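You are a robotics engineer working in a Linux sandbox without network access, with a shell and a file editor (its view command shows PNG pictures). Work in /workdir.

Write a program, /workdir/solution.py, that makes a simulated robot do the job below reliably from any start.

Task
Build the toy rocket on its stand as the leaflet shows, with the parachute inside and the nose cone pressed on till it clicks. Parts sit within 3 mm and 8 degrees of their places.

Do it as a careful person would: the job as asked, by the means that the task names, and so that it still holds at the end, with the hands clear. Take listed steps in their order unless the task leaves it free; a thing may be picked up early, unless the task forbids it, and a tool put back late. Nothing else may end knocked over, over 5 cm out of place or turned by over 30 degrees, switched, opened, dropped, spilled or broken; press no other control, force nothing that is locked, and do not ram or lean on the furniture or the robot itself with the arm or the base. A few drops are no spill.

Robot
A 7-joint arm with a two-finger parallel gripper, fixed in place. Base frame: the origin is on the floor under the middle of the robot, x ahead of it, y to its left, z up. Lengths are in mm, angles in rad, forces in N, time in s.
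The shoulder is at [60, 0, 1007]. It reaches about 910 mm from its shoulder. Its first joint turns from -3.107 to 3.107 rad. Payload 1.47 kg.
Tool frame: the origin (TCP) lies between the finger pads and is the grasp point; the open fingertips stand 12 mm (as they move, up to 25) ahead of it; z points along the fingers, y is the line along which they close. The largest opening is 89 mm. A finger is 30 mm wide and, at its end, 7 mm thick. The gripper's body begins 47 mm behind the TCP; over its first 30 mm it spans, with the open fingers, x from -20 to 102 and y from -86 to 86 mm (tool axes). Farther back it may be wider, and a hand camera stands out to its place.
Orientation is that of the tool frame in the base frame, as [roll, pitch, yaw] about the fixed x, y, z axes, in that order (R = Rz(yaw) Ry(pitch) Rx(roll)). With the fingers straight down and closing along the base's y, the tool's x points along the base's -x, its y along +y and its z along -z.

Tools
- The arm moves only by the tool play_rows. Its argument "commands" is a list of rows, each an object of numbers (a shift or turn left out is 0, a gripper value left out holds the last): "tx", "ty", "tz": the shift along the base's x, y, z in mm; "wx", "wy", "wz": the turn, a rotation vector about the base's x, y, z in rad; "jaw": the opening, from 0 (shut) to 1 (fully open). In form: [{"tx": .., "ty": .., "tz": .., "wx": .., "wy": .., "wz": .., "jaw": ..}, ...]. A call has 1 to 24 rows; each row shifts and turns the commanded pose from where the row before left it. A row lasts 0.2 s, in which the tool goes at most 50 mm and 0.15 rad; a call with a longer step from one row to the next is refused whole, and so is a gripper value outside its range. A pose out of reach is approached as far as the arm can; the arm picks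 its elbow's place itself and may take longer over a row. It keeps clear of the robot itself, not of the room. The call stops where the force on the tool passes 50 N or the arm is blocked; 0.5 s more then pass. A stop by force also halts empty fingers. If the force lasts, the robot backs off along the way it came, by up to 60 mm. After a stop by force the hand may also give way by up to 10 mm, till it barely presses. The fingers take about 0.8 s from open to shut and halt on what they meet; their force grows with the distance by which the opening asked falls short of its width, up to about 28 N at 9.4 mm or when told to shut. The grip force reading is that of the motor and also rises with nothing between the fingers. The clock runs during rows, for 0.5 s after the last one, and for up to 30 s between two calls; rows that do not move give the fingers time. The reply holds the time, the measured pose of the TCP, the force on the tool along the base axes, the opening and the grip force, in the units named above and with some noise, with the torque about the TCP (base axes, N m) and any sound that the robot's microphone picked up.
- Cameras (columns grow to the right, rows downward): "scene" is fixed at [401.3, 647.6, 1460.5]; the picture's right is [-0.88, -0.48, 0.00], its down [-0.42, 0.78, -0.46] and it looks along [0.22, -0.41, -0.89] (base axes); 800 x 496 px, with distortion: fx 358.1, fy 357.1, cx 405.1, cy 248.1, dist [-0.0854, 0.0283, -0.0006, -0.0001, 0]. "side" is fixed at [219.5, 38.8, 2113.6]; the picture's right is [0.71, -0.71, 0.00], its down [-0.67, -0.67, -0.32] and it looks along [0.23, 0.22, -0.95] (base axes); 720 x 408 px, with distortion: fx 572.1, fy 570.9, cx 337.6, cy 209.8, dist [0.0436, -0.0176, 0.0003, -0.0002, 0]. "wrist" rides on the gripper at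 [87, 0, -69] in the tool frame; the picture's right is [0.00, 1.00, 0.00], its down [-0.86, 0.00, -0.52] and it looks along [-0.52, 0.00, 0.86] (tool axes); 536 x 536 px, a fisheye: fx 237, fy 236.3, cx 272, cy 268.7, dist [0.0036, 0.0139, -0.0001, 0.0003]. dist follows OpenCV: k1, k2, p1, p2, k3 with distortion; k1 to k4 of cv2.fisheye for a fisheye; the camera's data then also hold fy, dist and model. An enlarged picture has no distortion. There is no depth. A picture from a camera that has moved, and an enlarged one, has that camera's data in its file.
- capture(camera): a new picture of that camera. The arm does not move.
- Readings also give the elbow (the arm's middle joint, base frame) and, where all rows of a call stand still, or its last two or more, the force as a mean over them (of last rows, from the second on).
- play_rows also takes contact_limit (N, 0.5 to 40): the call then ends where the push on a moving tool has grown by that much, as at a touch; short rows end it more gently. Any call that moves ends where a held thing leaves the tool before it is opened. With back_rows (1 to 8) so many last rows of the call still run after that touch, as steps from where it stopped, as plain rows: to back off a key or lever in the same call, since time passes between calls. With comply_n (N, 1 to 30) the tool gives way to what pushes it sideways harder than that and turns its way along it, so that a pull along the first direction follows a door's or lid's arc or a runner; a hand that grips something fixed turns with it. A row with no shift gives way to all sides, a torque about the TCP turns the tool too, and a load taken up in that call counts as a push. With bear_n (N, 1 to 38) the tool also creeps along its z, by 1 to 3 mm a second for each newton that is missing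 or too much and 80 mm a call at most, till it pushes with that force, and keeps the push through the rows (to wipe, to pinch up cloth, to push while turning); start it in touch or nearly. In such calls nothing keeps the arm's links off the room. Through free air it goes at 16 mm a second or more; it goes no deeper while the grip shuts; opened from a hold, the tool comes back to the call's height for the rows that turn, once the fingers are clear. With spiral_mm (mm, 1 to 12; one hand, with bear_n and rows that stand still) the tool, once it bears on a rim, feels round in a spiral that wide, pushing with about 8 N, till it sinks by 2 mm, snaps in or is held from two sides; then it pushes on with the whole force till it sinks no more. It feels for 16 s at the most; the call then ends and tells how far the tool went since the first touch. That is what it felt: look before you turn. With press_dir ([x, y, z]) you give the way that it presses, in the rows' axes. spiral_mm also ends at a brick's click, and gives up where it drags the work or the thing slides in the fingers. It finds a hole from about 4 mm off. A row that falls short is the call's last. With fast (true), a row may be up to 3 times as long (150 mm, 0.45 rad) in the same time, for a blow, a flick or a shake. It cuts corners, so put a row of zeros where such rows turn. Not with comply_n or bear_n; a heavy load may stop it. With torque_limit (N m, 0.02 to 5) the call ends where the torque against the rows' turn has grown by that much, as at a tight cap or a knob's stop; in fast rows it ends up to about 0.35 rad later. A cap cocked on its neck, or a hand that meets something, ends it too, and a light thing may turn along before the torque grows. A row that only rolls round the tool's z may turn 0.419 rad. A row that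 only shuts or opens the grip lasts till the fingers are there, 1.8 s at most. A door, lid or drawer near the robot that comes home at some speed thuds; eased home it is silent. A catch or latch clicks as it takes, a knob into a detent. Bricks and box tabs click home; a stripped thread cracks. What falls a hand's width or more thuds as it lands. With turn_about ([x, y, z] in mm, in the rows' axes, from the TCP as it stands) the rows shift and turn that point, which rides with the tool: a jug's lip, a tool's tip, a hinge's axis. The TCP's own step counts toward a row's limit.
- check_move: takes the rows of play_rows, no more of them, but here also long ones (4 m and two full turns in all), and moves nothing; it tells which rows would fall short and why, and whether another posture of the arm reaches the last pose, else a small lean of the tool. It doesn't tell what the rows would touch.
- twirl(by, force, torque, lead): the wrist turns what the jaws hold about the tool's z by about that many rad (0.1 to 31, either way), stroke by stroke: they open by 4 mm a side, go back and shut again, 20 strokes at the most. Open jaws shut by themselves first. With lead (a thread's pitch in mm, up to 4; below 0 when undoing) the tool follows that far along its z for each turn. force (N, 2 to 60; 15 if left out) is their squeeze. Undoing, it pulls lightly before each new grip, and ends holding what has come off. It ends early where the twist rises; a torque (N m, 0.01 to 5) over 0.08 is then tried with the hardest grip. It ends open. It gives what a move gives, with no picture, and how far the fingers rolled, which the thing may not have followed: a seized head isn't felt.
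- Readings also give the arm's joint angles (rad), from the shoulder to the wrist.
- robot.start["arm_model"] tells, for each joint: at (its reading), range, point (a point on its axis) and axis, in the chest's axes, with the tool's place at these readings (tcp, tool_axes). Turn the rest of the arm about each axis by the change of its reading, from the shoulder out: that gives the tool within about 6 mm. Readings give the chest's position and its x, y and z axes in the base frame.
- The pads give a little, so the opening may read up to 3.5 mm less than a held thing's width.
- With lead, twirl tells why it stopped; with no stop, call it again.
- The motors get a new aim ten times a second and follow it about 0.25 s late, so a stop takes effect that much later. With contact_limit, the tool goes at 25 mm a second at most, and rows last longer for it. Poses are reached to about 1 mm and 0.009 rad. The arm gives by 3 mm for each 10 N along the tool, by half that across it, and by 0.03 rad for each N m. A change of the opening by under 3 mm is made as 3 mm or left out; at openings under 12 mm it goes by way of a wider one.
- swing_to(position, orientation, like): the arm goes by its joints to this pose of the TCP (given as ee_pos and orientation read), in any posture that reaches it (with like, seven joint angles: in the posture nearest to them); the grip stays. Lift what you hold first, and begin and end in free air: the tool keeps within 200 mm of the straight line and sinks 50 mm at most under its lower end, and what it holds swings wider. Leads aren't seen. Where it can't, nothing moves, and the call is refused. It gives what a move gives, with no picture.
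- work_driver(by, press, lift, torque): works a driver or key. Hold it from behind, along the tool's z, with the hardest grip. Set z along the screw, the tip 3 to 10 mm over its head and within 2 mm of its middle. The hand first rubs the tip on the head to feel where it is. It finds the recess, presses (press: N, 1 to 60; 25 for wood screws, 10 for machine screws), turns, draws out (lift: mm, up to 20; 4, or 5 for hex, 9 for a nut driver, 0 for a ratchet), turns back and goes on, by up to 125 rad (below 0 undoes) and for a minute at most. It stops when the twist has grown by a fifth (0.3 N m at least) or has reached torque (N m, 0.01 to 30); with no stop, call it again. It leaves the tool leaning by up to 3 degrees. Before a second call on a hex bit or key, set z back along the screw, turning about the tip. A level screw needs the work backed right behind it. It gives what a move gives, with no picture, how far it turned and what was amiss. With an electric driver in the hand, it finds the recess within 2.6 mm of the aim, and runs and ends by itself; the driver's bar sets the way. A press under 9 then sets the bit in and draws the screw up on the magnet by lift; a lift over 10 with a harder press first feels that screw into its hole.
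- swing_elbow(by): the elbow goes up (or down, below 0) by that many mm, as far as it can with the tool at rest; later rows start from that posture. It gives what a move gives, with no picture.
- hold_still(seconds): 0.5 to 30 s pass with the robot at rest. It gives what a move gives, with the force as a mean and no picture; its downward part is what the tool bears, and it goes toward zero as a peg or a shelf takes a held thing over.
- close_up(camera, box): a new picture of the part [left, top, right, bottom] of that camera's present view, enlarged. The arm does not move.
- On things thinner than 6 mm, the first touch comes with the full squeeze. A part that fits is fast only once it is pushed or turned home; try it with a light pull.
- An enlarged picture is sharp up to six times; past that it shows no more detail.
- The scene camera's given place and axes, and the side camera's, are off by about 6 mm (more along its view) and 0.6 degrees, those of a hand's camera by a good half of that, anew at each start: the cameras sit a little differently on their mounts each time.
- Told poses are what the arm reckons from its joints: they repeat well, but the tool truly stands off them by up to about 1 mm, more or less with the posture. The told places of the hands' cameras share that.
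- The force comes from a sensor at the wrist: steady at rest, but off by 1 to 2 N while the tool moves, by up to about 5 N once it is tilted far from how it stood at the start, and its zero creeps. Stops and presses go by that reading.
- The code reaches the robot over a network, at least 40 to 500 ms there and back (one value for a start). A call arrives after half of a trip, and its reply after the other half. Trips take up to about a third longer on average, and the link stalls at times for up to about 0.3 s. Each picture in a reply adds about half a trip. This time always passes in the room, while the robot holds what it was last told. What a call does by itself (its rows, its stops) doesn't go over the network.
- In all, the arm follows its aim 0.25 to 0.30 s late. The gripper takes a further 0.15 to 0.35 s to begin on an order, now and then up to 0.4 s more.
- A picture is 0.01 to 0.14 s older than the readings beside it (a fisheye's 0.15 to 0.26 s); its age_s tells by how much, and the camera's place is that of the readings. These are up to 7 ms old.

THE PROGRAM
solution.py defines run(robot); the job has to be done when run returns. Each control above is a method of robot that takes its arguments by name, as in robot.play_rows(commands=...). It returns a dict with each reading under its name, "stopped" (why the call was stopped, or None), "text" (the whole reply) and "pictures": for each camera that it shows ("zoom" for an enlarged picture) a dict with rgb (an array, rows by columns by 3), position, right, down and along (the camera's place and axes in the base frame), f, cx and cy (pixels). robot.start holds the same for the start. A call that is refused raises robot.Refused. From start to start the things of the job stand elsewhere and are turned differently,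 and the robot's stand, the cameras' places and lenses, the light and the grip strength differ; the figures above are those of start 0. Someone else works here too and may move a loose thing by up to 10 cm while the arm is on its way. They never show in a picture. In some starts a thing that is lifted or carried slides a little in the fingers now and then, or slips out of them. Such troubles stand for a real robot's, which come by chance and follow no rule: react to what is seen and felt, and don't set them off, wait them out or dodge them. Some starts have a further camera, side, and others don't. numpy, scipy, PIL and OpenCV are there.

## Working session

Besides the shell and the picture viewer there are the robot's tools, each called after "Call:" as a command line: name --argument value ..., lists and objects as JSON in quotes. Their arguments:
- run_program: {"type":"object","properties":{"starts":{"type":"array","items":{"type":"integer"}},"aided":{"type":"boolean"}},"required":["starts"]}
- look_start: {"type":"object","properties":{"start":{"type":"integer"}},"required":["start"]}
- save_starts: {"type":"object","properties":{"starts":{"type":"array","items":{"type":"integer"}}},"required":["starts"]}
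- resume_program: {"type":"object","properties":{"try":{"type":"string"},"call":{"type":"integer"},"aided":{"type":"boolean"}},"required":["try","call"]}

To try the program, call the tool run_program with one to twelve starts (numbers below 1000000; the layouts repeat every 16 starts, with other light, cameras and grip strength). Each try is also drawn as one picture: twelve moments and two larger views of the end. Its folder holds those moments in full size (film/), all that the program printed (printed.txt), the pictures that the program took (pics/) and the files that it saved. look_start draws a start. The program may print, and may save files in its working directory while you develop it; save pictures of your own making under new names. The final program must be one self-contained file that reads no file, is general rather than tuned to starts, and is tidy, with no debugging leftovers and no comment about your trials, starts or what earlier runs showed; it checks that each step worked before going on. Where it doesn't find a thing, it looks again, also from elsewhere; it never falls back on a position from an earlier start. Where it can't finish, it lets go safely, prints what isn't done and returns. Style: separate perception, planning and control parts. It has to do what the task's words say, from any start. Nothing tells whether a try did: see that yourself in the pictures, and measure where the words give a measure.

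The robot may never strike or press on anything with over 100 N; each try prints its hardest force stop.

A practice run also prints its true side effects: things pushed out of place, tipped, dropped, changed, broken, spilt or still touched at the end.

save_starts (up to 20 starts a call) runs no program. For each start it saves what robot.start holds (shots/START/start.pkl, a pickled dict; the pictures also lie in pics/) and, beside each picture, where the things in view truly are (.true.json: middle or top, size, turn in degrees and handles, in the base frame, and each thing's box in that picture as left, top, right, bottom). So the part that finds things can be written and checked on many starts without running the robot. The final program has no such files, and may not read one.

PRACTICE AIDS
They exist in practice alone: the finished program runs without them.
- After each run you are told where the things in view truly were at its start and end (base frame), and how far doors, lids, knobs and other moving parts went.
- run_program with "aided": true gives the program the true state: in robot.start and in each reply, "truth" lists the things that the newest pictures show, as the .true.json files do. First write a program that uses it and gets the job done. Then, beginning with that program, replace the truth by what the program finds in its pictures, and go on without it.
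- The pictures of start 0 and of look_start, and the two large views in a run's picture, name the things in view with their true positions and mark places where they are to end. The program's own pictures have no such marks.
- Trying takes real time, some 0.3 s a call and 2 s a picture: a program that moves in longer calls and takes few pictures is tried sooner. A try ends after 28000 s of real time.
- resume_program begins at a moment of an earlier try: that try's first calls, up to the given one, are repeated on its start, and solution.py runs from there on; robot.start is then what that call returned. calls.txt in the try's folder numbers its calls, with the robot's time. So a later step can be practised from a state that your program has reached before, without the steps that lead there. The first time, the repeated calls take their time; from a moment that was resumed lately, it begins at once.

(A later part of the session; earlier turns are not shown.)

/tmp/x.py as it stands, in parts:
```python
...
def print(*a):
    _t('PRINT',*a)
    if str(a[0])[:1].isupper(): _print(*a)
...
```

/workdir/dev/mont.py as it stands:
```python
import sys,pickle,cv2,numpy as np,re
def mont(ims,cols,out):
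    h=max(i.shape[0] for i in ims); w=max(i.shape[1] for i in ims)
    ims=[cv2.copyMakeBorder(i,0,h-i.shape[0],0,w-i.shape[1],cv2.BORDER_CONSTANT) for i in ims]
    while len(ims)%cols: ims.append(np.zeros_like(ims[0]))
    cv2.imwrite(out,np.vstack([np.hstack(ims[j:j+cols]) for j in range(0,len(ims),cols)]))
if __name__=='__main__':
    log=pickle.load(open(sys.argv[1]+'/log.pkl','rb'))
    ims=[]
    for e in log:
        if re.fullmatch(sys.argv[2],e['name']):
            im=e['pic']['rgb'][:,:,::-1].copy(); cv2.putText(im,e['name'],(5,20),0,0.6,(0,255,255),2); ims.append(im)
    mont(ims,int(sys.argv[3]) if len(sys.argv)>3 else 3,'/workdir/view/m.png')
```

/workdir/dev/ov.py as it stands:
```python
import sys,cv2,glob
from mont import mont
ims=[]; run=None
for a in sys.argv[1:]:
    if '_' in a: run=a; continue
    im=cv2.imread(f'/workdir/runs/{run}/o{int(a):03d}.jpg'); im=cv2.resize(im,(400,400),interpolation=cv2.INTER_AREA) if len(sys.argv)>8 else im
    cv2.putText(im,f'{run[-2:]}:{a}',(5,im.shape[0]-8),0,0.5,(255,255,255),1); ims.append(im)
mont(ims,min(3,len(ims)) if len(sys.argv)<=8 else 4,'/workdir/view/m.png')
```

View /workdir/view/m.png

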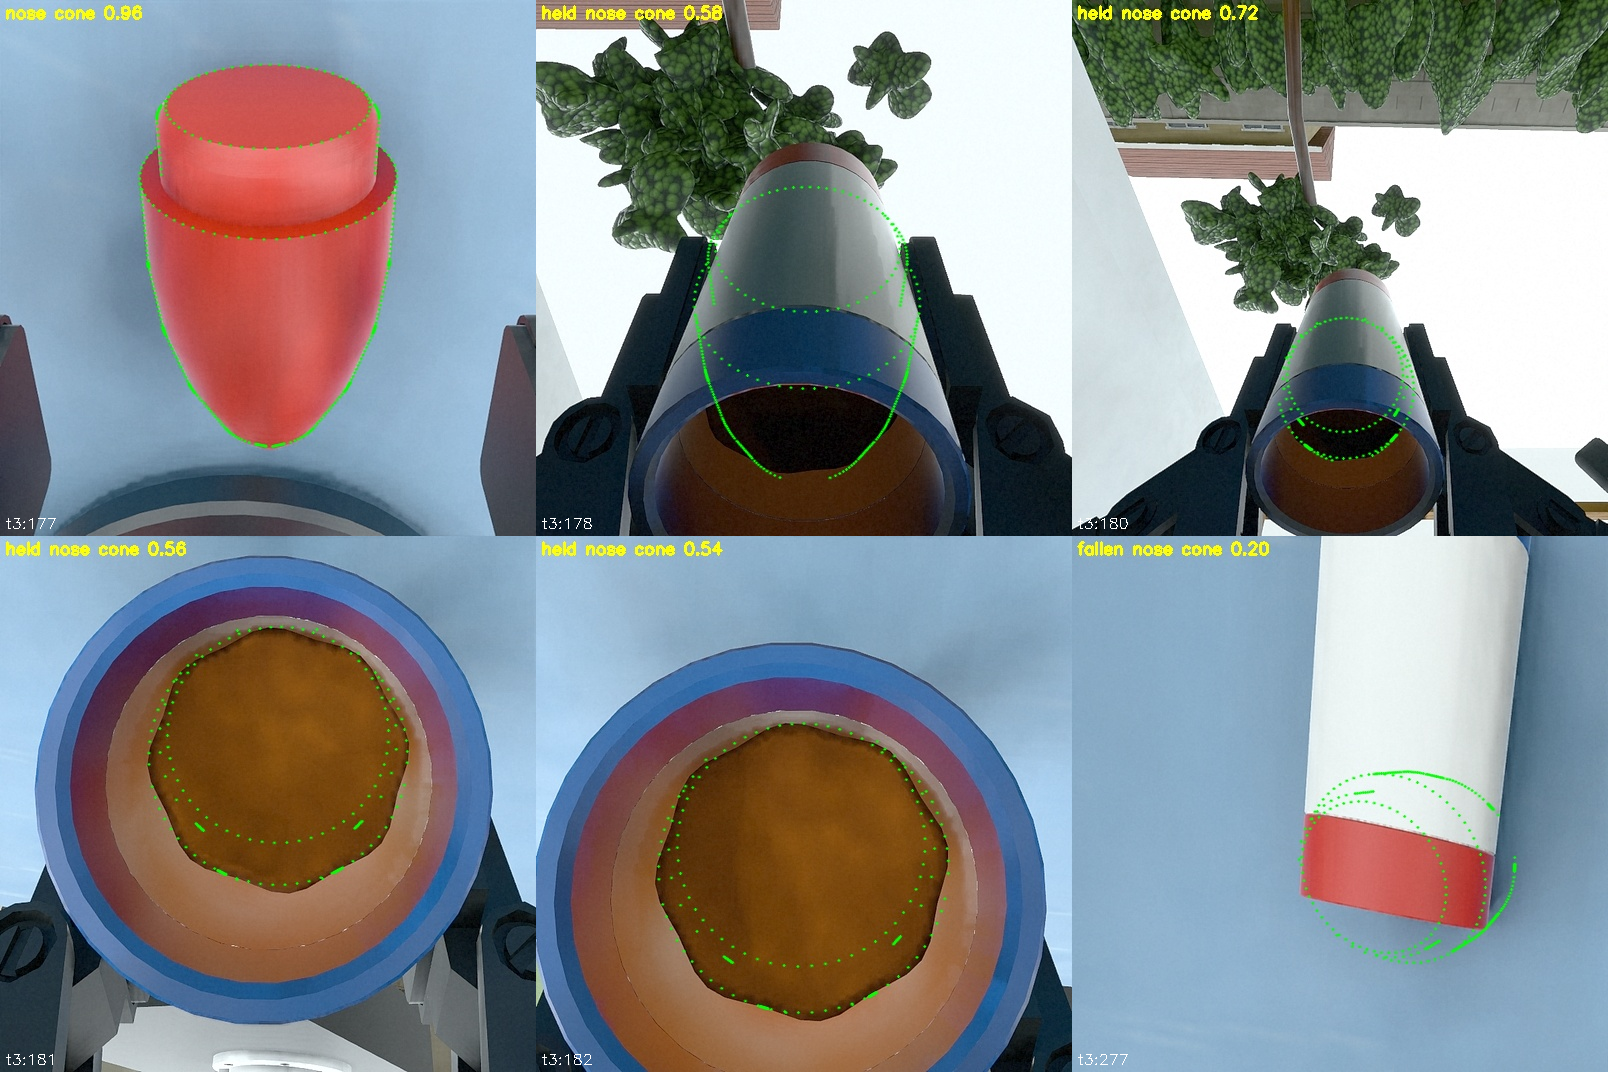

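```bash
cd /workdir && cat dev/sm.sh; cat dev/fz.sh; cat dev/x_fuzz.py 2>/dev/null | head -120; ls dev; cat runs/*/printed.txt 2>/dev/null | grep -h "Trying again" | sed 's/[0-9.]\+/N/g' | cut -c1-90 | sort | uniq -c | sort -rn | head -30
```

```text
python3 /workdir/dev/sm.py "$@" | sed 's/{Trying again: \(there is no way to grip\)[^}]*}/NG/g; s/; the commanded pose is now the measured one//g; s/Trying again: //g; s/the held thing left the tool/LEFT/g; s/<#[0-9]* heard: snap>/SNAP/g; s/ slipped out of the fingers/ SLIP/g; s/  */ /g' | cut -c1-${W:-1100}
cd /workdir/dev
(python3 fuzz.py $1 ${4:-0} ${3:-16} > /tmp/a.txt 2>&1 &  python3 fuzz.py $2 ${4:-0} ${3:-16} > /tmp/b.txt 2>&1; wait)
for x in "$1 a" "$2 b"; do set -- $x; echo "== $1: $(grep -c FAIL /tmp/$2.txt) fails of $(wc -l < /tmp/$2.txt)"; grep -E "${G:-.}" /tmp/$2.txt | cut -c1-${W:-200}; done
bak
base0.py
build.sh
chk_hand.py
data.py
dry.py
dryall.sh
ed.py
fal.py
fuzz.py
fz.sh
m1.pkl
m1.py
m2.pkl
m2.py
m3.pkl
m3.py
m4.py
m5.py
metro.py
mkworld.py
mont.py
ov.py
ovz.py
sm.py
sm.sh
src
t_cal.py
t_col.py
t_fin.py
t_find.py
t_held.py
t_leaf.py
t_plan.py
tr.sh
trace.txt
truth.py
worlds.pkl
x_collect.py
x_dbg.py
x_drop.py
x_none.py
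     37 Trying again: there is no way to grip the fin
     35 Trying again: the fin slipped out of the fingers
     13 Trying again: there is no way to grip the tail section
     13 Trying again: the place is out of the hand camera's view
     12 Trying again: the fin is not where it was
     11 Trying again: the nose cone was not found
      9 Trying again: there is no place for the fin
      8 Trying again: there is no way to push on the fin
      8 Trying again: there is no free way
      7 Trying again: the tail section slipped out of the fingers
      7 Trying again: the fin did not go into its slot
      6 Trying again: the fin has slid in the fingers
      3 Trying again: the nose cone has slid in the fingers
      2 Trying again: the tail section is not where it was
      2 Trying again: the parachute slipped out of the fingers
      2 Trying again: the nose cone slipped out of the fingers
      2 Trying again: the fingers did not close on the fin
      2 Trying again: the body tube slipped out of the fingers
      2 Trying again: a move was stopped: stopped in row N: the held thing left the tool; the comm
      1 Trying again: the body tube is not where it was
      1 Trying again: a part was not found
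      1 Trying again: a move was stopped: out of reach
```

```bash
cd /workdir && cat dev/src/40_survey.py dev/src/50_kinematics.py
```

```text
# ======================================================================================
# Perception: finding things on the table
# ======================================================================================

def ramp(values, zero, one):
    return np.clip((values - zero) / (one - zero), 0, 1)


def colour_maps(rgb):
    """How much each pixel looks like each of the kit's colours, with the blue table as the yardstick."""
    smooth = cv2.GaussianBlur(rgb.astype(np.float32), (0, 0), 0.8) + 4
    red, green, blue = np.log(smooth).transpose(2, 0, 1)
    warm, yellow, light = red - green, green - blue, smooth.max(2)
    table = (warm + yellow < -0.27) & (light > 60)
    if table.mean() > 0.03:
        warm, yellow = warm - np.median(warm[table]) - 0.26, yellow - np.median(yellow[table]) - 0.19
        light = light / np.median(light[table])
    else:
        light = light / 160
    tint = warm + yellow
    grey = ramp(np.abs(warm) + np.abs(yellow), 0.32, 0.2)
    return {'table': ramp(tint, -0.22, -0.34) * ramp(tint, -1.0, -0.8) * ramp(light, 0.5, 0.68),
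            'dark': np.maximum(ramp(light, 0.68, 0.5) * ramp(tint, 0.3, 0.15), grey * ramp(light, 1.0, 0.8)),
            'white': grey * ramp(light, 0.8, 1.0),
            'red': ramp(warm - 0.6 * np.maximum(yellow, 0), 0.3, 0.6),
            'orange': ramp(tint, 0.5, 1.1) * ramp(yellow - 0.4 * warm, -0.05, 0.15),
            'wood': ramp(yellow, 0.12, 0.25) * ramp(tint, 1.4, 1.0)}


def silhouette(picture, solids, grow=0):
    mask = np.zeros(picture.rgb.shape[:2], np.uint8)
    for solid in solids:
        pixels = picture.project(solid.skin(20))
        pixels = pixels[pixels[:, 0] > -1e3].round().astype(np.int32)
        if len(pixels) > 2:
            hull = cv2.convexHull(pixels)
            cv2.fillConvexPoly(mask, hull, 1)
            cv2.polylines(mask, [hull], True, 1, 1 + 2 * grow)
    return mask > 0


def distractions(part, others):
    """The solids of the things that could be taken for the part. It may lie on the holder or the stand."""
    floors = () if part in (HOLDER, STAND) else (HOLDER,) if part is TAIL else (HOLDER, STAND)
    return [solid for other in others if other.part not in floors for solid in other.solids]


class Overview:
    """A whole picture of the hand camera, sorted by colour."""

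    def __init__(self, picture, hand):
        self.picture = picture
        self.colours = picture.colours()
        rows, columns = np.indices(picture.rgb.shape[:2])
        x, y = (columns - picture.centre[0]) / picture.focal[0], (rows - picture.centre[1]) / picture.focal[1]
        self.open = (np.hypot(x, y) < 1.08) & (y < 0.58) & ~silhouette(picture, hand, 3)


class Evidence:
    """What some overviews tell about one kind of part, leaving out what the other things cover."""

    def __init__(self, part, views, others):
        solids = distractions(part, others)
        self.part, self.pictures = part, [view.picture for view in views]
        share = 0.45 if part is TUBE else 0.65
        self.images = [share * view.colours[part.colour] + (1 - share) * (1 - view.colours['table']) for view in views]
        self.masks = [view.open & ~silhouette(view.picture, solids, 1) for view in views]

    def score(self, pose):
        """By how much the part's outline holds more of its colour than the surroundings do (up to 1),
        and how many whole outlines' worth of it are in view."""
        solids = Thing(self.part, pose).solids
        inside, around, seen = [], [], 0.0
        for picture, image, mask in zip(self.pictures, self.images, self.masks):
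            outline = silhouette(picture, solids)
            inside.append(image[outline & mask])
            around.append(image[silhouette(picture, solids, 6) & ~silhouette(picture, solids, 2) & mask])
            seen += len(inside[-1]) / max(outline.sum(), 1)
        inside, around = np.concatenate(inside), np.concatenate(around)
        return float(inside.sum() / (len(inside) + 40) - (around.sum() + 10) / (len(around) + 20)), seen

    def climb(self, pose):
        """The best score and pose near the given one."""
        best = self.score(pose)[0], pose
        for step in (8, 4):
            trials = [best[1].shifted(step * heading(k * QUARTER)) for k in range(4)]
            best = max([best] + [(self.score(trial)[0], trial) for trial in trials], key=lambda entry: entry[0])
        return best

    def candidates(self, table, step=5.0):
        """Poses on the table where level cuts through the part hold its colour, and the rims around don't."""
        part = self.part
        grid = plane_grid(np.maximum(table.corners.min(0), -950), np.minimum(table.corners.max(0), 1050), step)
        allowed = table.depth(grid) > max(8, 0.5 * np.ptp(part.skin[:, :2], axis=0).min() - 10)
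        half = step * math.ceil((np.linalg.norm((part.skin - part.centre), axis=1).max() + 20) / step)
        patch = plane_grid((-half, -half), (half, half), step)
        for rest in part.rests:
            if rest.axis[2] < 0.9:
                levels, span = [rest(part.centre)[2]], 2 * math.pi
            else:
                levels = [6] if part in (STAND, HOLDER, LEAFLET) else part.height * np.array([0.1, 0.4, 0.7])
                span = part.period if part.period > QUARTER else 0.1
            poses = [Pose.upright(0, 0, TABLE, yaw) @ rest for yaw in np.arange(0, span, 0.13 if half > 100 else 0.26)]
            scores = np.zeros((len(poses), *allowed.shape), np.float32)
            for level in levels:
                cut = blend_views(self.pictures, self.images, self.masks, grid + UP * level)
                for score, pose in zip(scores, poses):
                    distance = part.distance(pose.inv()(patch + UP * level))
                    inside, around = distance < 0, (distance > 3) & (distance < 17)
                    score += cv2.filter2D(cut, -1, inside / inside.sum() - around / around.sum()) * allowed
            for _ in range(3):
                k, row, column = np.unravel_index(np.argmax(scores), scores.shape)
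                yield poses[k].shifted(grid[row, column] * [1, 1, 0])
                scores[:, np.linalg.norm(grid - grid[row, column], axis=-1) < 45] = 0

    def search(self, table):
        """Likely poses of the part with their scores, the best first."""
        rough = sorted(self.candidates(table), key=lambda pose: -self.score(pose)[0])
        return sorted(map(self.climb, rough[:4]), key=lambda entry: -entry[0])


def find_leaflet(views, table):
    """The leaflet's pose, and the share of its outline that lies on edges."""
    sightings = [Sighting(LEAFLET.shape, view.picture) for view in views]
    guesses = []
    for pose in Evidence(LEAFLET, views, []).candidates(table, 10.0):
        centre = pose(LEAFLET.centre)
        facing = 0 if pose.R[:, 0] @ (centre - SHOULDER) > 0 else math.pi
        guesses += [pose.turned(turn(UP * (facing + angle)), centre) for angle in np.arange(-4, 5) * 0.035]
    guesses = best_matches(sightings, guesses, 60, np.eye(3)[:2])[:3]
    return max((fit_pose(sightings, guess, guess, [10, 10, 0.5, 0.001, 0.001, 0.03], (5, 4, 3, 2)) for guess in guesses),
               key=lambda fit: fit[1])


def blend_views(pictures, images, masks, points):
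    """The mean of the images at a grid of points, over the pictures that show them."""
    total, count = 0.03, 0.1
    for picture, image, mask in zip(pictures, images, masks):
        pixels = picture.project(points).astype(np.float32)
        total = total + cv2.remap((image * mask).astype(np.float32), pixels, None, cv2.INTER_LINEAR)
        count = count + cv2.remap(mask.astype(np.float32), pixels, None, cv2.INTER_LINEAR)
    return total / count


def plane_grid(low, high, step):
    x, y = np.meshgrid(np.arange(low[0], high[0] + 1, step), np.arange(low[1], high[1] + 1, step))
    return np.stack([x, y, np.full(x.shape, TABLE)], -1)


class TableTop:
    """The outline of the blue table."""

    def __init__(self, views):
        grid = plane_grid((-700, -1300), (1400, 1300), 10)
        blue = blend_views(*zip(*[(view.picture, view.colours['table'], view.open) for view in views]), grid)
        blue = cv2.morphologyEx((blue > 0.6).astype(np.uint8), cv2.MORPH_OPEN, np.ones((3, 3)))
        count, labels, stats, _ = cv2.connectedComponentsWithStats(blue)
        self.corners = None
        if count > 1 and stats[1:, cv2.CC_STAT_AREA].max() > 300:
            points = grid[labels == 1 + np.argmax(stats[1:, cv2.CC_STAT_AREA])]
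            self.corners = cv2.convexHull(points[:, :2].astype(np.float32))[:, 0].astype(float)

    def depth(self, points):
        """How far inside the outline the points are."""
        sides = unit(np.roll(self.corners, -1, 0) - self.corners)
        inward = np.c_[-sides[:, 1], sides[:, 0]]
        return (np.asarray(points)[..., :2] @ inward.T - (self.corners * inward).sum(1)).min(-1)


# ======================================================================================
# Planning: reach, clearance and routes
# ======================================================================================

SHOULDER = np.array([60.0, 0.0, 1007.0])
DOWNWARD = np.diag([1.0, -1.0, -1.0])


def azimuth(point):
    return bearing(point - SHOULDER)


def radius(point):
    return math.hypot(*(point - SHOULDER)[:2])


def stance_of(pose, near_twist=0.0):
    """A tool pose as (x, y, z, lean about the outward line, lean about the sideways line, twist).

    The angles count from the line that runs out from the shoulder, so the twist goes with the
    last joint, and a straight line between two stances never winds the wrist past its end.
    """
    local = turn(-UP * azimuth(pose.p)) @ pose.R
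    lean = align(-UP, local[:, 2])
    twist = bearing((lean.T @ local)[:, 0])
    return np.r_[pose.p, turn_vector(lean)[:2], near_twist + wrap(twist - near_twist)]


def pose_of(stance):
    point = np.asarray(stance[:3], float)
    return Pose(turn(UP * azimuth(point)) @ turn([stance[3], stance[4], 0]) @ turn(UP * stance[5]) @ DOWNWARD, point)


class Kinematics:
    """The arm's joints, from the model that the robot gives."""

    def __init__(self, start):
        model = start['arm_model']
        chest = np.array(start['chest position'], float)
        self.rest, self.limits = np.array(model['at']), np.array(model['range']) + [0.04, -0.04]
        self.points, self.axes = np.array(model['point']) + chest, unit(model['axis'])
        self.tool = Pose(Rotation.from_matrix(np.array(model['tool_axes']).T).as_matrix(), model['tcp'] + chest)

    def forward(self, joints):
        """The tool's pose, and a point and the axis of each joint."""
        turns = turn(self.axes * (joints - self.rest)[:, None])
        R, p, points, axes = np.eye(3), np.zeros(3), [], []
        for rotation, point, axis in zip(turns, self.points, self.axes):
            points.append(R @ point + p)
            axes.append(R @ axis)
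            R = R @ rotation
            p = points[-1] - R @ point
        return Pose(R, p) @ self.tool, np.array(points), np.array(axes)

    def solve(self, pose, joints, rounds=25):
        """Joint angles near the given ones for a pose, and by how much (about mm) they miss it."""
        joints, miss = np.array(joints, float), np.inf
        for _ in range(rounds):
            tool, points, axes = self.forward(joints)
            error = np.r_[pose.p - tool.p, 300 * turn_vector(pose.R @ tool.R.T)]
            miss = np.linalg.norm(error)
            if miss < 0.5:
                break
            jacobian = np.c_[np.cross(axes, tool.p - points), 300 * axes].T
            for _ in range(2):
                step = jacobian.T @ np.linalg.solve(jacobian @ jacobian.T + 150 * np.eye(6), error)
                stuck = ((joints <= self.limits[:, 0]) & (step < 0)) | ((joints >= self.limits[:, 1]) & (step > 0))
                if not stuck.any():
                    break
                jacobian[:, stuck] = 0
            joints = np.clip(joints + step / max(1, np.abs(step).max() / 0.4), *self.limits.T)
        return joints, miss

    def posture(self, pose, spare=6.0):
        """Elbow-up joint angles for a pose, or None if it is not in easy reach."""
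        if np.linalg.norm(pose.p - 247 * pose.axis - SHOULDER) > 725:
            return None
        goal, found = stance_of(pose), []
        first = np.array([azimuth(pose.p), 0.2, 0, 1.9, 0, math.pi - 2.1, np.clip(-goal[5], -3, 3)])
        home = stance_of(self.forward(first)[0], goal[5])
        for lag in (0, 0.7):        # the wrist's dead point may be passed by leaning aside last
            joints = first
            for share in (0.25, 0.5, 0.75, 0.9):
                aside = max(0, share - lag) / (1 - lag)
                joints, _ = self.solve(pose_of(home + np.array([share] * 3 + [aside, share, 1]) * (goal - home)), joints, 3)
            joints, miss = self.solve(pose, joints)
            points = self.forward(joints)[1]
            stretch = np.linalg.norm(points[5] - points[1])
            if miss < 1.0 and (np.abs(joints[[1, 2, 4]]) < [1.45, 1.5, 1.9]).all() and 185 < stretch < 648.9 - spare:
                found.append(joints)
            if abs(joints[2]) < 0.5 and abs(joints[4]) < 1.2:
                break
        return min(found, key=self.awkwardness, default=None)

    def sweep(self, start, goal, speed):
        """The tool's poses, one a row, while the joints go evenly from one posture to another."""
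        poses = [self.forward(joints)[0] for joints in np.linspace(start, goal, 13)]
        pace = max(max(np.linalg.norm(b.p - a.p) / speed, np.linalg.norm(turn_vector(b.R @ a.R.T)) / 0.125)
                   for a, b in zip(poses, poses[1:]))
        return [self.forward(start + share * (goal - start))[0] for share in eased(12 * pace + 1e-3)]

    def awkwardness(self, joints):
        """A cost for postures near the end of the arm's reach or of the last joint's range."""
        points = self.forward(joints)[1]
        stretch = np.linalg.norm(points[5] - points[1])
        return float(1.5 * ramp(stretch, 625, 645) + ramp(stretch, 260, 185) + 1.5 * ramp(abs(joints[6]), 2.7, 3.0)
                     + abs(joints[2]) + ramp(abs(joints[4]), 0.9, 1.9))
```

```bash
cd /workdir && cat dev/fuzz.py; cat dev/dry.py | head -90; cat dev/sm.py; sed -n 70,100p dev/x_dbg.py
```

```text
"""fuzz.py KIND SEED COUNT: dry run of one step with the part lying at a random place"""
from dry import *
kind,seed,count=sys.argv[1],int(sys.argv[2]),int(sys.argv[3])
def seat(b,t,base,place): t.base,t.place,t.pose,t.home,t.slack=base,place,base.pose@place,True,1.0
for k in range(seed,seed+count):
    rng=np.random.default_rng(k); n=k%16
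    robot,B=setup(n); b=B.bench; B.scout.survey(); B.place_stand()
    for t in b.things(b.leaflet): t.slack=1.0
    name,where=kind.split(':')
    order=['tail','fin','tube','parachute','nose']; i=order.index(name)
    if i>0: seat(b,b.tail,b.stand,FITTINGS[TAIL].places[0])
    for j,f in enumerate(b.fins):
        if i>1 or (i==1 and j<3): seat(b,f,b.tail,FITTINGS[FIN].places[j])
    if i>2: seat(b,b.tube,b.tail,FITTINGS[TUBE].places[0])
    if i>3: seat(b,b.parachute,b.tube,FITTINGS[PARACHUTE].places[0])
    t=b.fins[3] if name=='fin' else getattr(b,name); base={'tail':b.stand,'fin':b.tail,'tube':b.tail}.get(name,b.tube)
    start=t.centre; t.base=None
    ob=Obstacles([Thing(o.part,o.pose,0.0) for o in b.things(t)])
    while True:
        rest=t.part.rests[rng.integers(1,len(t.part.rests))]
        if where=='flip': rest=Pose(turn([math.pi,0,0]),UP*t.part.height)
        if name!='fin': rest=spun(rest,rng.uniform(0,6.28))
        if where in('table','flip'):
            p=start+(b.stand.pose.p-start)*rng.uniform(0,1)+rng.normal(0,80,3); z=TABLE
        elif where=='holder': p=b.holder.pose([rng.uniform(-75,75),rng.uniform(-50,50),0]); z=TABLE+12
        elif where=='cheek': p=b.holder.pose(FIN_PLACES[rng.integers(4)]([26,0,0])+rng.uniform(-10,10,3)); z=TABLE+24
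        else: p=b.stand.pose.p+heading(rng.uniform(0,6.28))*rng.uniform(30,55); z=TABLE+14
        pose=Pose.upright(p[0],p[1],z,rng.uniform(0,6.28))@rest
        if b.table.depth(p)>30 and ob.gap(pose(t.part.skin)+UP*3.5)>0.5: break
    t.pose=pose; robot.log.clear(); t0=time.time(); r0=radius(t.centre); y0=np.degrees(wrap(bearing(pose.axis)-azimuth(t.centre)))
    try: B.advance(b.fins if name=='fin' else [t],base)
    except Trouble as e: robot.log.append('FAIL '+str(e))
    except Exception: robot.log.append(traceback.format_exc())
    print(k,f'r{r0:.0f} y{y0:.0f}',' '.join(robot.log),f'| {time.time()-t0:.0f}s',flush=True)
"""kinematic dry run of the whole job: dry.py STARTS... (perception and touch are faked)"""
import sys,pickle,time,traceback
sys.path.insert(0,'/workdir')
import solution as S
from solution import *
WORLDS=pickle.load(open('/workdir/dev/worlds.pkl','rb'))
class Fake:
    class Refused(Exception): pass
    def __init__(s,n):
        s.start=pickle.load(open(f'/workdir/shots/{n%16}/start.pkl','rb')); s.K=Kinematics(s.start)
        s.q=np.array(s.start['joint angles']); s.pose=s.K.forward(s.q)[0]; s.w=88.8; s.n=0; s.thick=0; s.log=[]
        s.pose=Pose(Rotation.from_euler('xyz',s.start['orientation']).as_matrix(),s.start['ee_pos'])
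    def reply(s,text='snap'):
        s.n+=1
        return {'ee_pos':s.pose.p.tolist(),'orientation':Rotation.from_matrix(s.pose.R).as_euler('xyz').tolist(),'joint angles':s.q.tolist(),'width':s.w,'ft_force':[0,0,0],'text':text,'stopped':None}
    def play_rows(s,commands,**k):
        for r in commands:
            s.pose=Pose(turn([r.get(a,0) for a in('wx','wy','wz')])@s.pose.R,s.pose.p+[r.get(a,0) for a in('tx','ty','tz')])
            if 'jaw' in r: s.w=r['jaw']*88.8 or s.thick
            s.q,m=s.K.solve(s.pose,s.q)
            if m>4: s.log.append('REACH'); return s.reply('out of reach')
        return s.reply()
    def swing_to(s,position,orientation,like):
        s.pose=Pose(Rotation.from_euler('xyz',orientation).as_matrix(),position); s.q=np.array(like); return s.reply()
    def hold_still(s,seconds): return s.reply()
def setup(n,change=None):
    robot=Fake(n); B=Builder(robot); b=B.bench; W=WORLDS[n%16]
    def survey():
        b.table=TableTop.__new__(TableTop); b.table.corners=W['table']; fins=iter(b.fins)
        for name,R,p in W['things']:
            t=next(fins) if name=='fin' else [t for t in vars(b).values() if isinstance(t,Thing) and t.part.name==name][0]
            t.pose,t.slack=Pose(R,p),(10 if name=='leaflet' else 8)
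            if name=='fin': t.base=b.holder
        if change: change(B)
        mid=azimuth(np.r_[W['table'].mean(0),0]); B.scout.stations=[B.scout.station(mid+k) for k in(.45,0,-.45)]
        st=B.scout.stations[2]; B.arm.swing(st,robot.K.posture(st))
    B.scout.survey=survey
    def measure(t,*a,**k):
        for o in b.family(t): o.slack=1.0
        return True
    B.scout.measure=measure; B.scout.review=lambda:[]; B.scout.check_grip=lambda *a:None
    B.scout.sight=lambda base,place:(base.pose@place if b.held.part.period else spun(base.pose@place,((base.pose@place).inv()@B.arm.pose@b.offset).yaw))@b.offset.inv()
    def height(t):
        if t.part is PARACHUTE: t.pose=t.base.pose@t.place
        return t.pose.p[2]-(t.base.pose@t.place).p[2]
    B.scout.height_over_seat=height
    B.fitter.thread_fin=lambda *a:None
    B.fitter.touch=lambda d:B.mover.slide(raised(B.arm.aim,-4),4)
    put=B.fitter.put_down
    def put2(pose):
        robot.log.append(f"PUT{'U' if pose.axis[2]>.9 else 'L'}{radius(pose.p):.0f}"); return put(pose)
    B.fitter.put_down=put2
    def lower(point,floor,*a,**k):
        B.mover.slide(raised(B.arm.aim,floor-B.arm.pose(point)[2]),6); return 0
    B.fitter.lower=lower
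    pick=B.fitter.pick
    def pick2(t,g):
        robot.thick=g.width if hasattr(g,'width') else FITTINGS[t.part].thickness; a=t.pose@g.open
        robot.log.append(f"{t.part.name[:4]}{('E%.0f'%g.width if g.by_edges else 'b' if g.shut.R[0,0]<0 else 'T') if t.part is FIN else ''} {np.degrees(lean_of(a)):.0f}/{np.degrees(lean_of(g.shut)):.0f}"); return pick(t,g)
    B.fitter.pick=pick2
    push=B.fitter.push_home
    def push2(t,m): robot.log.append('push'); return push(t,m)
    B.fitter.push_home=push2
    S.print=lambda *a:robot.log.append('{'+' '.join(map(str,a))+'}') if str(a[0])[0].isupper() else None
    return robot,B
def go(n,change=None):
    robot,B=setup(n,change); t=time.time()
    try: B.build()
    except Trouble as e: robot.log.append('FAIL')
    except Exception: robot.log.append(traceback.format_exc())
    log=[x for k,x in enumerate(robot.log) if k==0 or x!=robot.log[k-1] or x[0]!='{']
    print(n,' '.join(log),f'| {robot.n} calls {time.time()-t:.0f}s',flush=True); return B
if __name__=='__main__':
    for n in map(int,sys.argv[1:]): go(n)
"""compact summary of runs: sm.py RUN"""
import sys,glob,re,ast
import numpy as np
for d in sorted(glob.glob(f'/workdir/runs/{sys.argv[1]}_start*'),key=lambda d:int(d.split('start')[-1])):
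    if len(sys.argv)>2 and d.split('start')[-1] not in sys.argv[2:]: continue
    o=[];n=0;peak=0;lat=0
    try: L=open(d+'/trace.txt').read().split('\n')
    except FileNotFoundError: continue
    for l in L:
        if l.startswith('>> advance'): o.append('\n  '+l.split()[2][:4]+':'); n=0
        m=re.match(r'  held (o\d+) .* share ([\d.]+) slid (\[.*\]) turn (\[.*\])',l)
        if m:
            s=np.array(ast.literal_eval(m[3])); t=np.array(ast.literal_eval(m[4]))
            if np.linalg.norm(s)>2 or np.linalg.norm(t)>0.03 or float(m[2])<0.6: o.append(f'HELD {m[1]} {m[2]} {s.round(1).tolist()} {t.round(2).tolist()}')
        m=re.match(r'  fit (o\d+) (.*) share ([\d.]+) .* moved (\[.*\])',l)
        if m and float(m[3])<0.7: o.append(f'FIT {m[1]} {m[2][:4]} {m[3]}')
        m=re.match(r'  height (o\d+) .* (\S+) share (\S+)',l)
        if m: o.append(f'h{m[2]}'+(f'({m[1]} {m[3]})' if float(m[3])<0.65 else ''))
        m=re.match(r'  fallen (o\d+) .* share (\S+) centre (\[.*\]) up (\[.*\])',l)
        if m: o.append(f"FALLEN {m[1]} {m[2]} z{ast.literal_eval(m[3])[2]:.0f} {m[4].replace(' ','')}")
        if l.startswith('  grip') and (' E' in l or 'fin' not in l and 'nose' not in l and int(l.split()[3].split('/')[1])>45): o.append('G'+l[11:])
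        if l.startswith('PRINT   inside'): n+=1
        if l.startswith('PRINT   press'):
            f=[float(x) for x in l[l.index('[')+1:-1].split()]; peak=max(peak,f[2]); lat=max(lat,np.hypot(f[0],f[1]))
        m=re.match(r'PRINT [a-z].* left ([-\d.]+) (\S+) ?(\S*)',l)
        if m: o.append((f'n{n} ' if n else '')+('P' if 'pushed' in l else '')+f'L{float(m[1]):.1f}'+(f'/{float(m[3]):.0f}' if m[3] and float(m[3]) else '')+f' F{peak:.0f}/{lat:.0f}'); peak=lat=n=0
        elif re.match(r'PRINT [A-Z]',l) or l.startswith('REFUSED') or l.startswith('>> locate') or l.startswith('>> put_down') or l.startswith('>> drag'): o.append('{'+l.replace('PRINT ','').replace('>> ','')[:130]+'}')
        if l.startswith('#') and not l.endswith('| ') and 'force on the tool changed' not in l: o.append('<'+l.split()[0]+' '+l.split('| ')[-1][:110]+'>')
    t=" ".join(x for k,x in enumerate(o) if not (k>3 and x in o[k-4:k] and x[0] in "{\n" and o[k-1] in o[k-5:k-1]))
    rows=t.split('\n'); rows=[r if re.search('[{<]|HELD|FIT',r) or k==0 else r.replace('\n','') for k,r in enumerate(rows)]
    print(d.split('/')[-1],re.sub(' +',' ',' |'.join(rows)))
    if np.abs(self.joints-joints).max()>0.15: _t('  swing wanted',_r(joints),'got',_r(self.joints))
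    return r
Arm.swing=_sw2
for _c in (Builder,Fitter,Scout,Mover):
  for _n,_f in list(vars(_c).items()):
    if _n in ('advance','place_stand','secure','fetch','pick','insert','push_home','put_down','inspect','locate','survey','travel','park','study','drag'):
        def _w(f,n):
            def g(self,*a,**k):
                _t('>>',n,*[(x[0] if isinstance(x,list) and x else x).part.name for x in a if isinstance(x[0] if isinstance(x,list) and x else x,Thing)])
                return f(self,*a,**k)
            return g
        setattr(_c,_n,_w(_f,_n))

_ff=fit_fallen
def fit_fallen(part,pose,sightings,solids):
    t=_time.time(); p,sh=_ff(part,pose,sightings,solids)
    n=_overlay(f'fallen {part.name} {sh:.2f}',sightings[:1],p); _overlay('',sightings[1:],p)
    _pk.dump(dict(kind='fallen',part=part.name,pose=(pose.R,pose.p),out=(p.R,p.p),datas=[s.picture.data for s in sightings],cams=[(s.picture.pose.R,s.picture.pose.p) for s in sightings],screens=[s.screens for s in sightings],solids=[(s.spans,s.turned,s.pose.R,s.pose.p) for s in solids]),open(n+'.pkl','wb'))
    _t('  fallen',n,part.name,'share %.2f'%sh,'centre',_r(p(part.centre)),'up',_r(p.R[2],2),'%.0fs'%(_time.time()-t)); return p,sh
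_pick=Fitter.pick
def _pick2(self,thing,grip):
    _t('  grip',thing.part.name[:4],'E%.0f'%grip.width if grip.by_edges else 'S','%.0f/%.0f'%(math.degrees(lean_of(thing.pose@grip.open)),math.degrees(lean_of(grip.shut))),'r%.0f'%radius(thing.centre))
    return _pick(self,thing,grip)
Fitter.pick=_pick2
```

```bash
cd /workdir && python3 - <<'E'
import glob,re,ast,numpy as np
for d in sorted(glob.glob('runs/0[012]*_start*')):
    if int(d[5:8])<12 or int(d[5:8])>20: continue
    try: L=open(d+'/trace.txt').read().split('\n')
    except: continue
    last={}; step=''; t=0
    for l in L:
        if l.startswith('>> advance'): step=l.split()[2]
        m=re.match(r'#\d+ t(\d+)',l)
        if m: t=m[1]
        m=re.match(r'  fit (o\d+) (.*) share ([\d.]+) at (\[.*?\]) yaw (\S+) axis (\[.*?\]) moved (\[.*\])',l)
        if m and float(m[3])>0.55 and m[2]!='fin':
            p=np.array(ast.literal_eval(m[4])); y=float(m[5])
            if m[2] in last and np.linalg.norm(p-last[m[2]][0])>15 and abs(p[2]-last[m[2]][0][2])<3: print(d[5:],'t',t,step,m[2],last[m[2]][0][:2].round(),last[m[2]][1],'->',p[:2].round(),y)
            last[m[2]]=(p,y)
        if l.startswith('>> locate') and 'fin' not in l.split()[2:3] or l.startswith('>> locate fin holder'): print(d[5:],'t',t,step,l)
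E
```

```text
019_start0 t 51 tail stand [438. 678.] 97.0 -> [195. 605.] -174.8
020_start13 t 106 fin >> locate nose cone
020_start15 t 28 tail >> locate tail section
020_start15 t 32 tail tail section [334. 276.] -2.8 -> [390. 230.] -2.8
020_start8 t 28 tail >> locate tail section
020_start8 t 30 tail tail section [552. 112.] 65.7 -> [488. 105.] 66.7
020_start8 t 426 nose >> locate nose cone
020_start8 t 429 nose nose cone [346. 244.] -165.2 -> [246. 270.] -8.0
```

```bash
cd /workdir/dev && rm -rf bak/src_022 && cp -r src bak/src_022 && cat ed.py && python3 - <<'E'
from ed import *
P='src/60_plan.py'; J='src/80_job.py'
import os
print(open('ed.py').read()[:0])
E
head -5 src/60_plan.py
```

```text
def rep(f,a,b):
    s=open('/workdir/dev/src/'+f).read(); assert s.count(a)==1,(f,s.count(a),a); open('/workdir/dev/src/'+f,'w').write(s.replace(a,b))
def between(f,a,b,new):
    """replace from the start of a up to (not including) b"""
    s=open('/workdir/dev/src/'+f).read(); assert s.count(a)==1,(f,s.count(a),a); i=s.index(a); j=s.index(b,i+1) if b else len(s)
    open('/workdir/dev/src/'+f,'w').write(s[:i]+new+s[j:])



class Obstacles:
    """The table and some things on it."""
```

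```bash
cd /workdir && n=$(grep -n "out of the hand" runs/022_start10/trace.txt | head -1 | cut -d: -f1); sed -n "$((n-32)),$((n+8))p" runs/022_start10/trace.txt | sed 's/ q \[[^]]*\]//; s/ F \[[^]]*\]//' | grep -v ">> travel" | cut -c1-170
```

```text
#36 t54 swing_to 0 [0.0, 0.0, 0.0]   -> [534.3, 312.7, 890.2] w 88.8 | 
  fit o011 tail section share 0.39 at [547.8, 389.0, 760.8] yaw -45.3 axis [0.711, 0.704, 0.0] moved [3.9, -3.9, 0.0]
  fallen o012 tail section share 0.37 centre [573.0, 414.6, 761.7] up [-0.59, -0.81, 0.08] 1s
>> study tail section
#38 t58 play_rows 6 [-48.2, 40.4, 0.0]   -> [486.5, 351.6, 889.8] w 88.8 | 
#40 t61 swing_to 0 [0.0, 0.0, 0.0]   -> [559.8, 235.7, 889.8] w 88.8 | 
  fit o014 tail section share 0.47 at [600.6, 373.7, 760.9] yaw -157.4 axis [0.465, -0.885, 0.016] moved [6.6, -5.7, 0.2]
  fallen o015 tail section share 0.35 centre [617.9, 340.9, 760.2] up [0.01, -1.0, 0.03] 6s
#42 t69 swing_to 0 [0.0, 0.0, 0.0]   -> [259.7, 380.9, 1050.1] w 88.8 | 
  view o017 stand 0.91/1.0 nose  0.83/1.0 body  0.48/1.0
  search tail section 0.29L[604.0, 953.0] 0.22L[573.0, 984.0] 0.18L[510.0, 1047.0]
#44 t71 swing_to 0 [0.0, 0.0, 0.0]   -> [404.9, 256.6, 1049.8] w 88.8 | 
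  view o018 fin h 0.88/0.5 stand 0.85/1.0 nose  0.83/1.0 parac 0.53/1.0 tail  0.17/0.9 body  0.58/1.0
  search tail section 0.35U[575.0, 421.0] 0.29L[1039.0, 523.0] 0.29L[612.0, 945.0]
>> study tail section
#46 t74 swing_to 0 [0.0, 0.0, 0.0]   -> [545.9, 308.3, 889.9] w 88.8 | 
#48 t76 swing_to 0 [0.0, 0.0, 0.0]   -> [459.9, 412.9, 889.9] w 88.8 | 
  fit o019 tail section share 0.26 at [582.0, 407.1, 740.0] yaw 85.6 axis [0.0, 0.0, 1.0] moved [7.2, -13.9, 0.0]
  fallen o020 tail section share 0.30 centre [590.1, 413.0, 666.8] up [-0.06, 0.04, -1.0] 5s
#50 t83 swing_to 0 [0.0, 0.0, 0.0]   -> [483.2, 79.3, 1050.3] w 88.8 | 
  view o022 fin h 0.87/0.6 parac 0.52/1.0
  search tail section 0.37L[987.0, 565.0] 0.29L[612.0, 945.0] 0.25U[973.0, 589.0]
>> study tail section
#52 t87 swing_to 0 [0.0, 0.0, 0.0]   -> [611.9, 282.0, 890.5] w 88.8 | 
PRINT Trying again: the place is out of the hand camera's view
#53 t89 play_rows 5 [-7.9, -4.0, 28.7]   -> [603.8, 279.0, 919.0] w 88.8 | 
>> advance tail section stand
>> fetch tail section stand
>> inspect tail section
#54 t91 play_rows 6 [-14.4, 43.8, -28.7]   -> [589.6, 322.9, 890.5] w 88.8 | 
  view o023 fin h 0.88/0.8 stand 0.86/0.4 nose  0.77/1.0 parac 0.45/0.3
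PRINT Trying again: the place is out of the hand camera's view
```

```bash
cd /workdir/dev && sed -n 1,60p ../runs/022_start10/trace.txt | grep -E "search tail|thud|fit o0" | cut -c1-150; python3 ov.py 022_start10 8 9 12 17 18 22 2>&1 | tail -2
```

```text
  search tail section 0.79U[260.0, 460.0] 0.66L[260.0, 460.0] 0.37L[987.0, 570.0]
  fit o006 stand share 0.90 at [405.6, 413.0, 740.4] yaw -24.9 axis [-0.002, 0.002, 1.0] moved [-3.4, 3.0, 0.4]
  fit o008 tail section share 0.92 at [261.4, 458.3, 740.7] yaw 29.6 axis [-0.001, 0.003, 1.0] moved [1.7, -1.7, 0.7]
  fit o009 tail section share 0.86 at [261.3, 458.4, 740.6] yaw 29.6 axis [-0.001, 0.001, 1.0] moved [-0.0, 0.1, 0.6]
#28 t40 play_rows 5 [45.8, -14.4, 0.0]  [0.7545045045045046] -> [345.7, 431.8, 899.0] F [0.0, 0.3, -0.1] w 66.7 q [1.0, 0.2, -0.1, 2.0, 0.0, 1.0, -0.8
#29 t42 play_rows 1 [0.0, 0.0, 0.0]  [0.0] -> [346.7, 431.6, 898.8] F [-0.1, 0.1, -0.1] w 0.0 q [1.0, 0.2, -0.1, 2.0, 0.0, 1.0, -0.8] | heard: thud
  search tail section 0.35L[563.0, 424.0] 0.31L[603.0, 344.0] 0.27U[548.0, 419.0]
```

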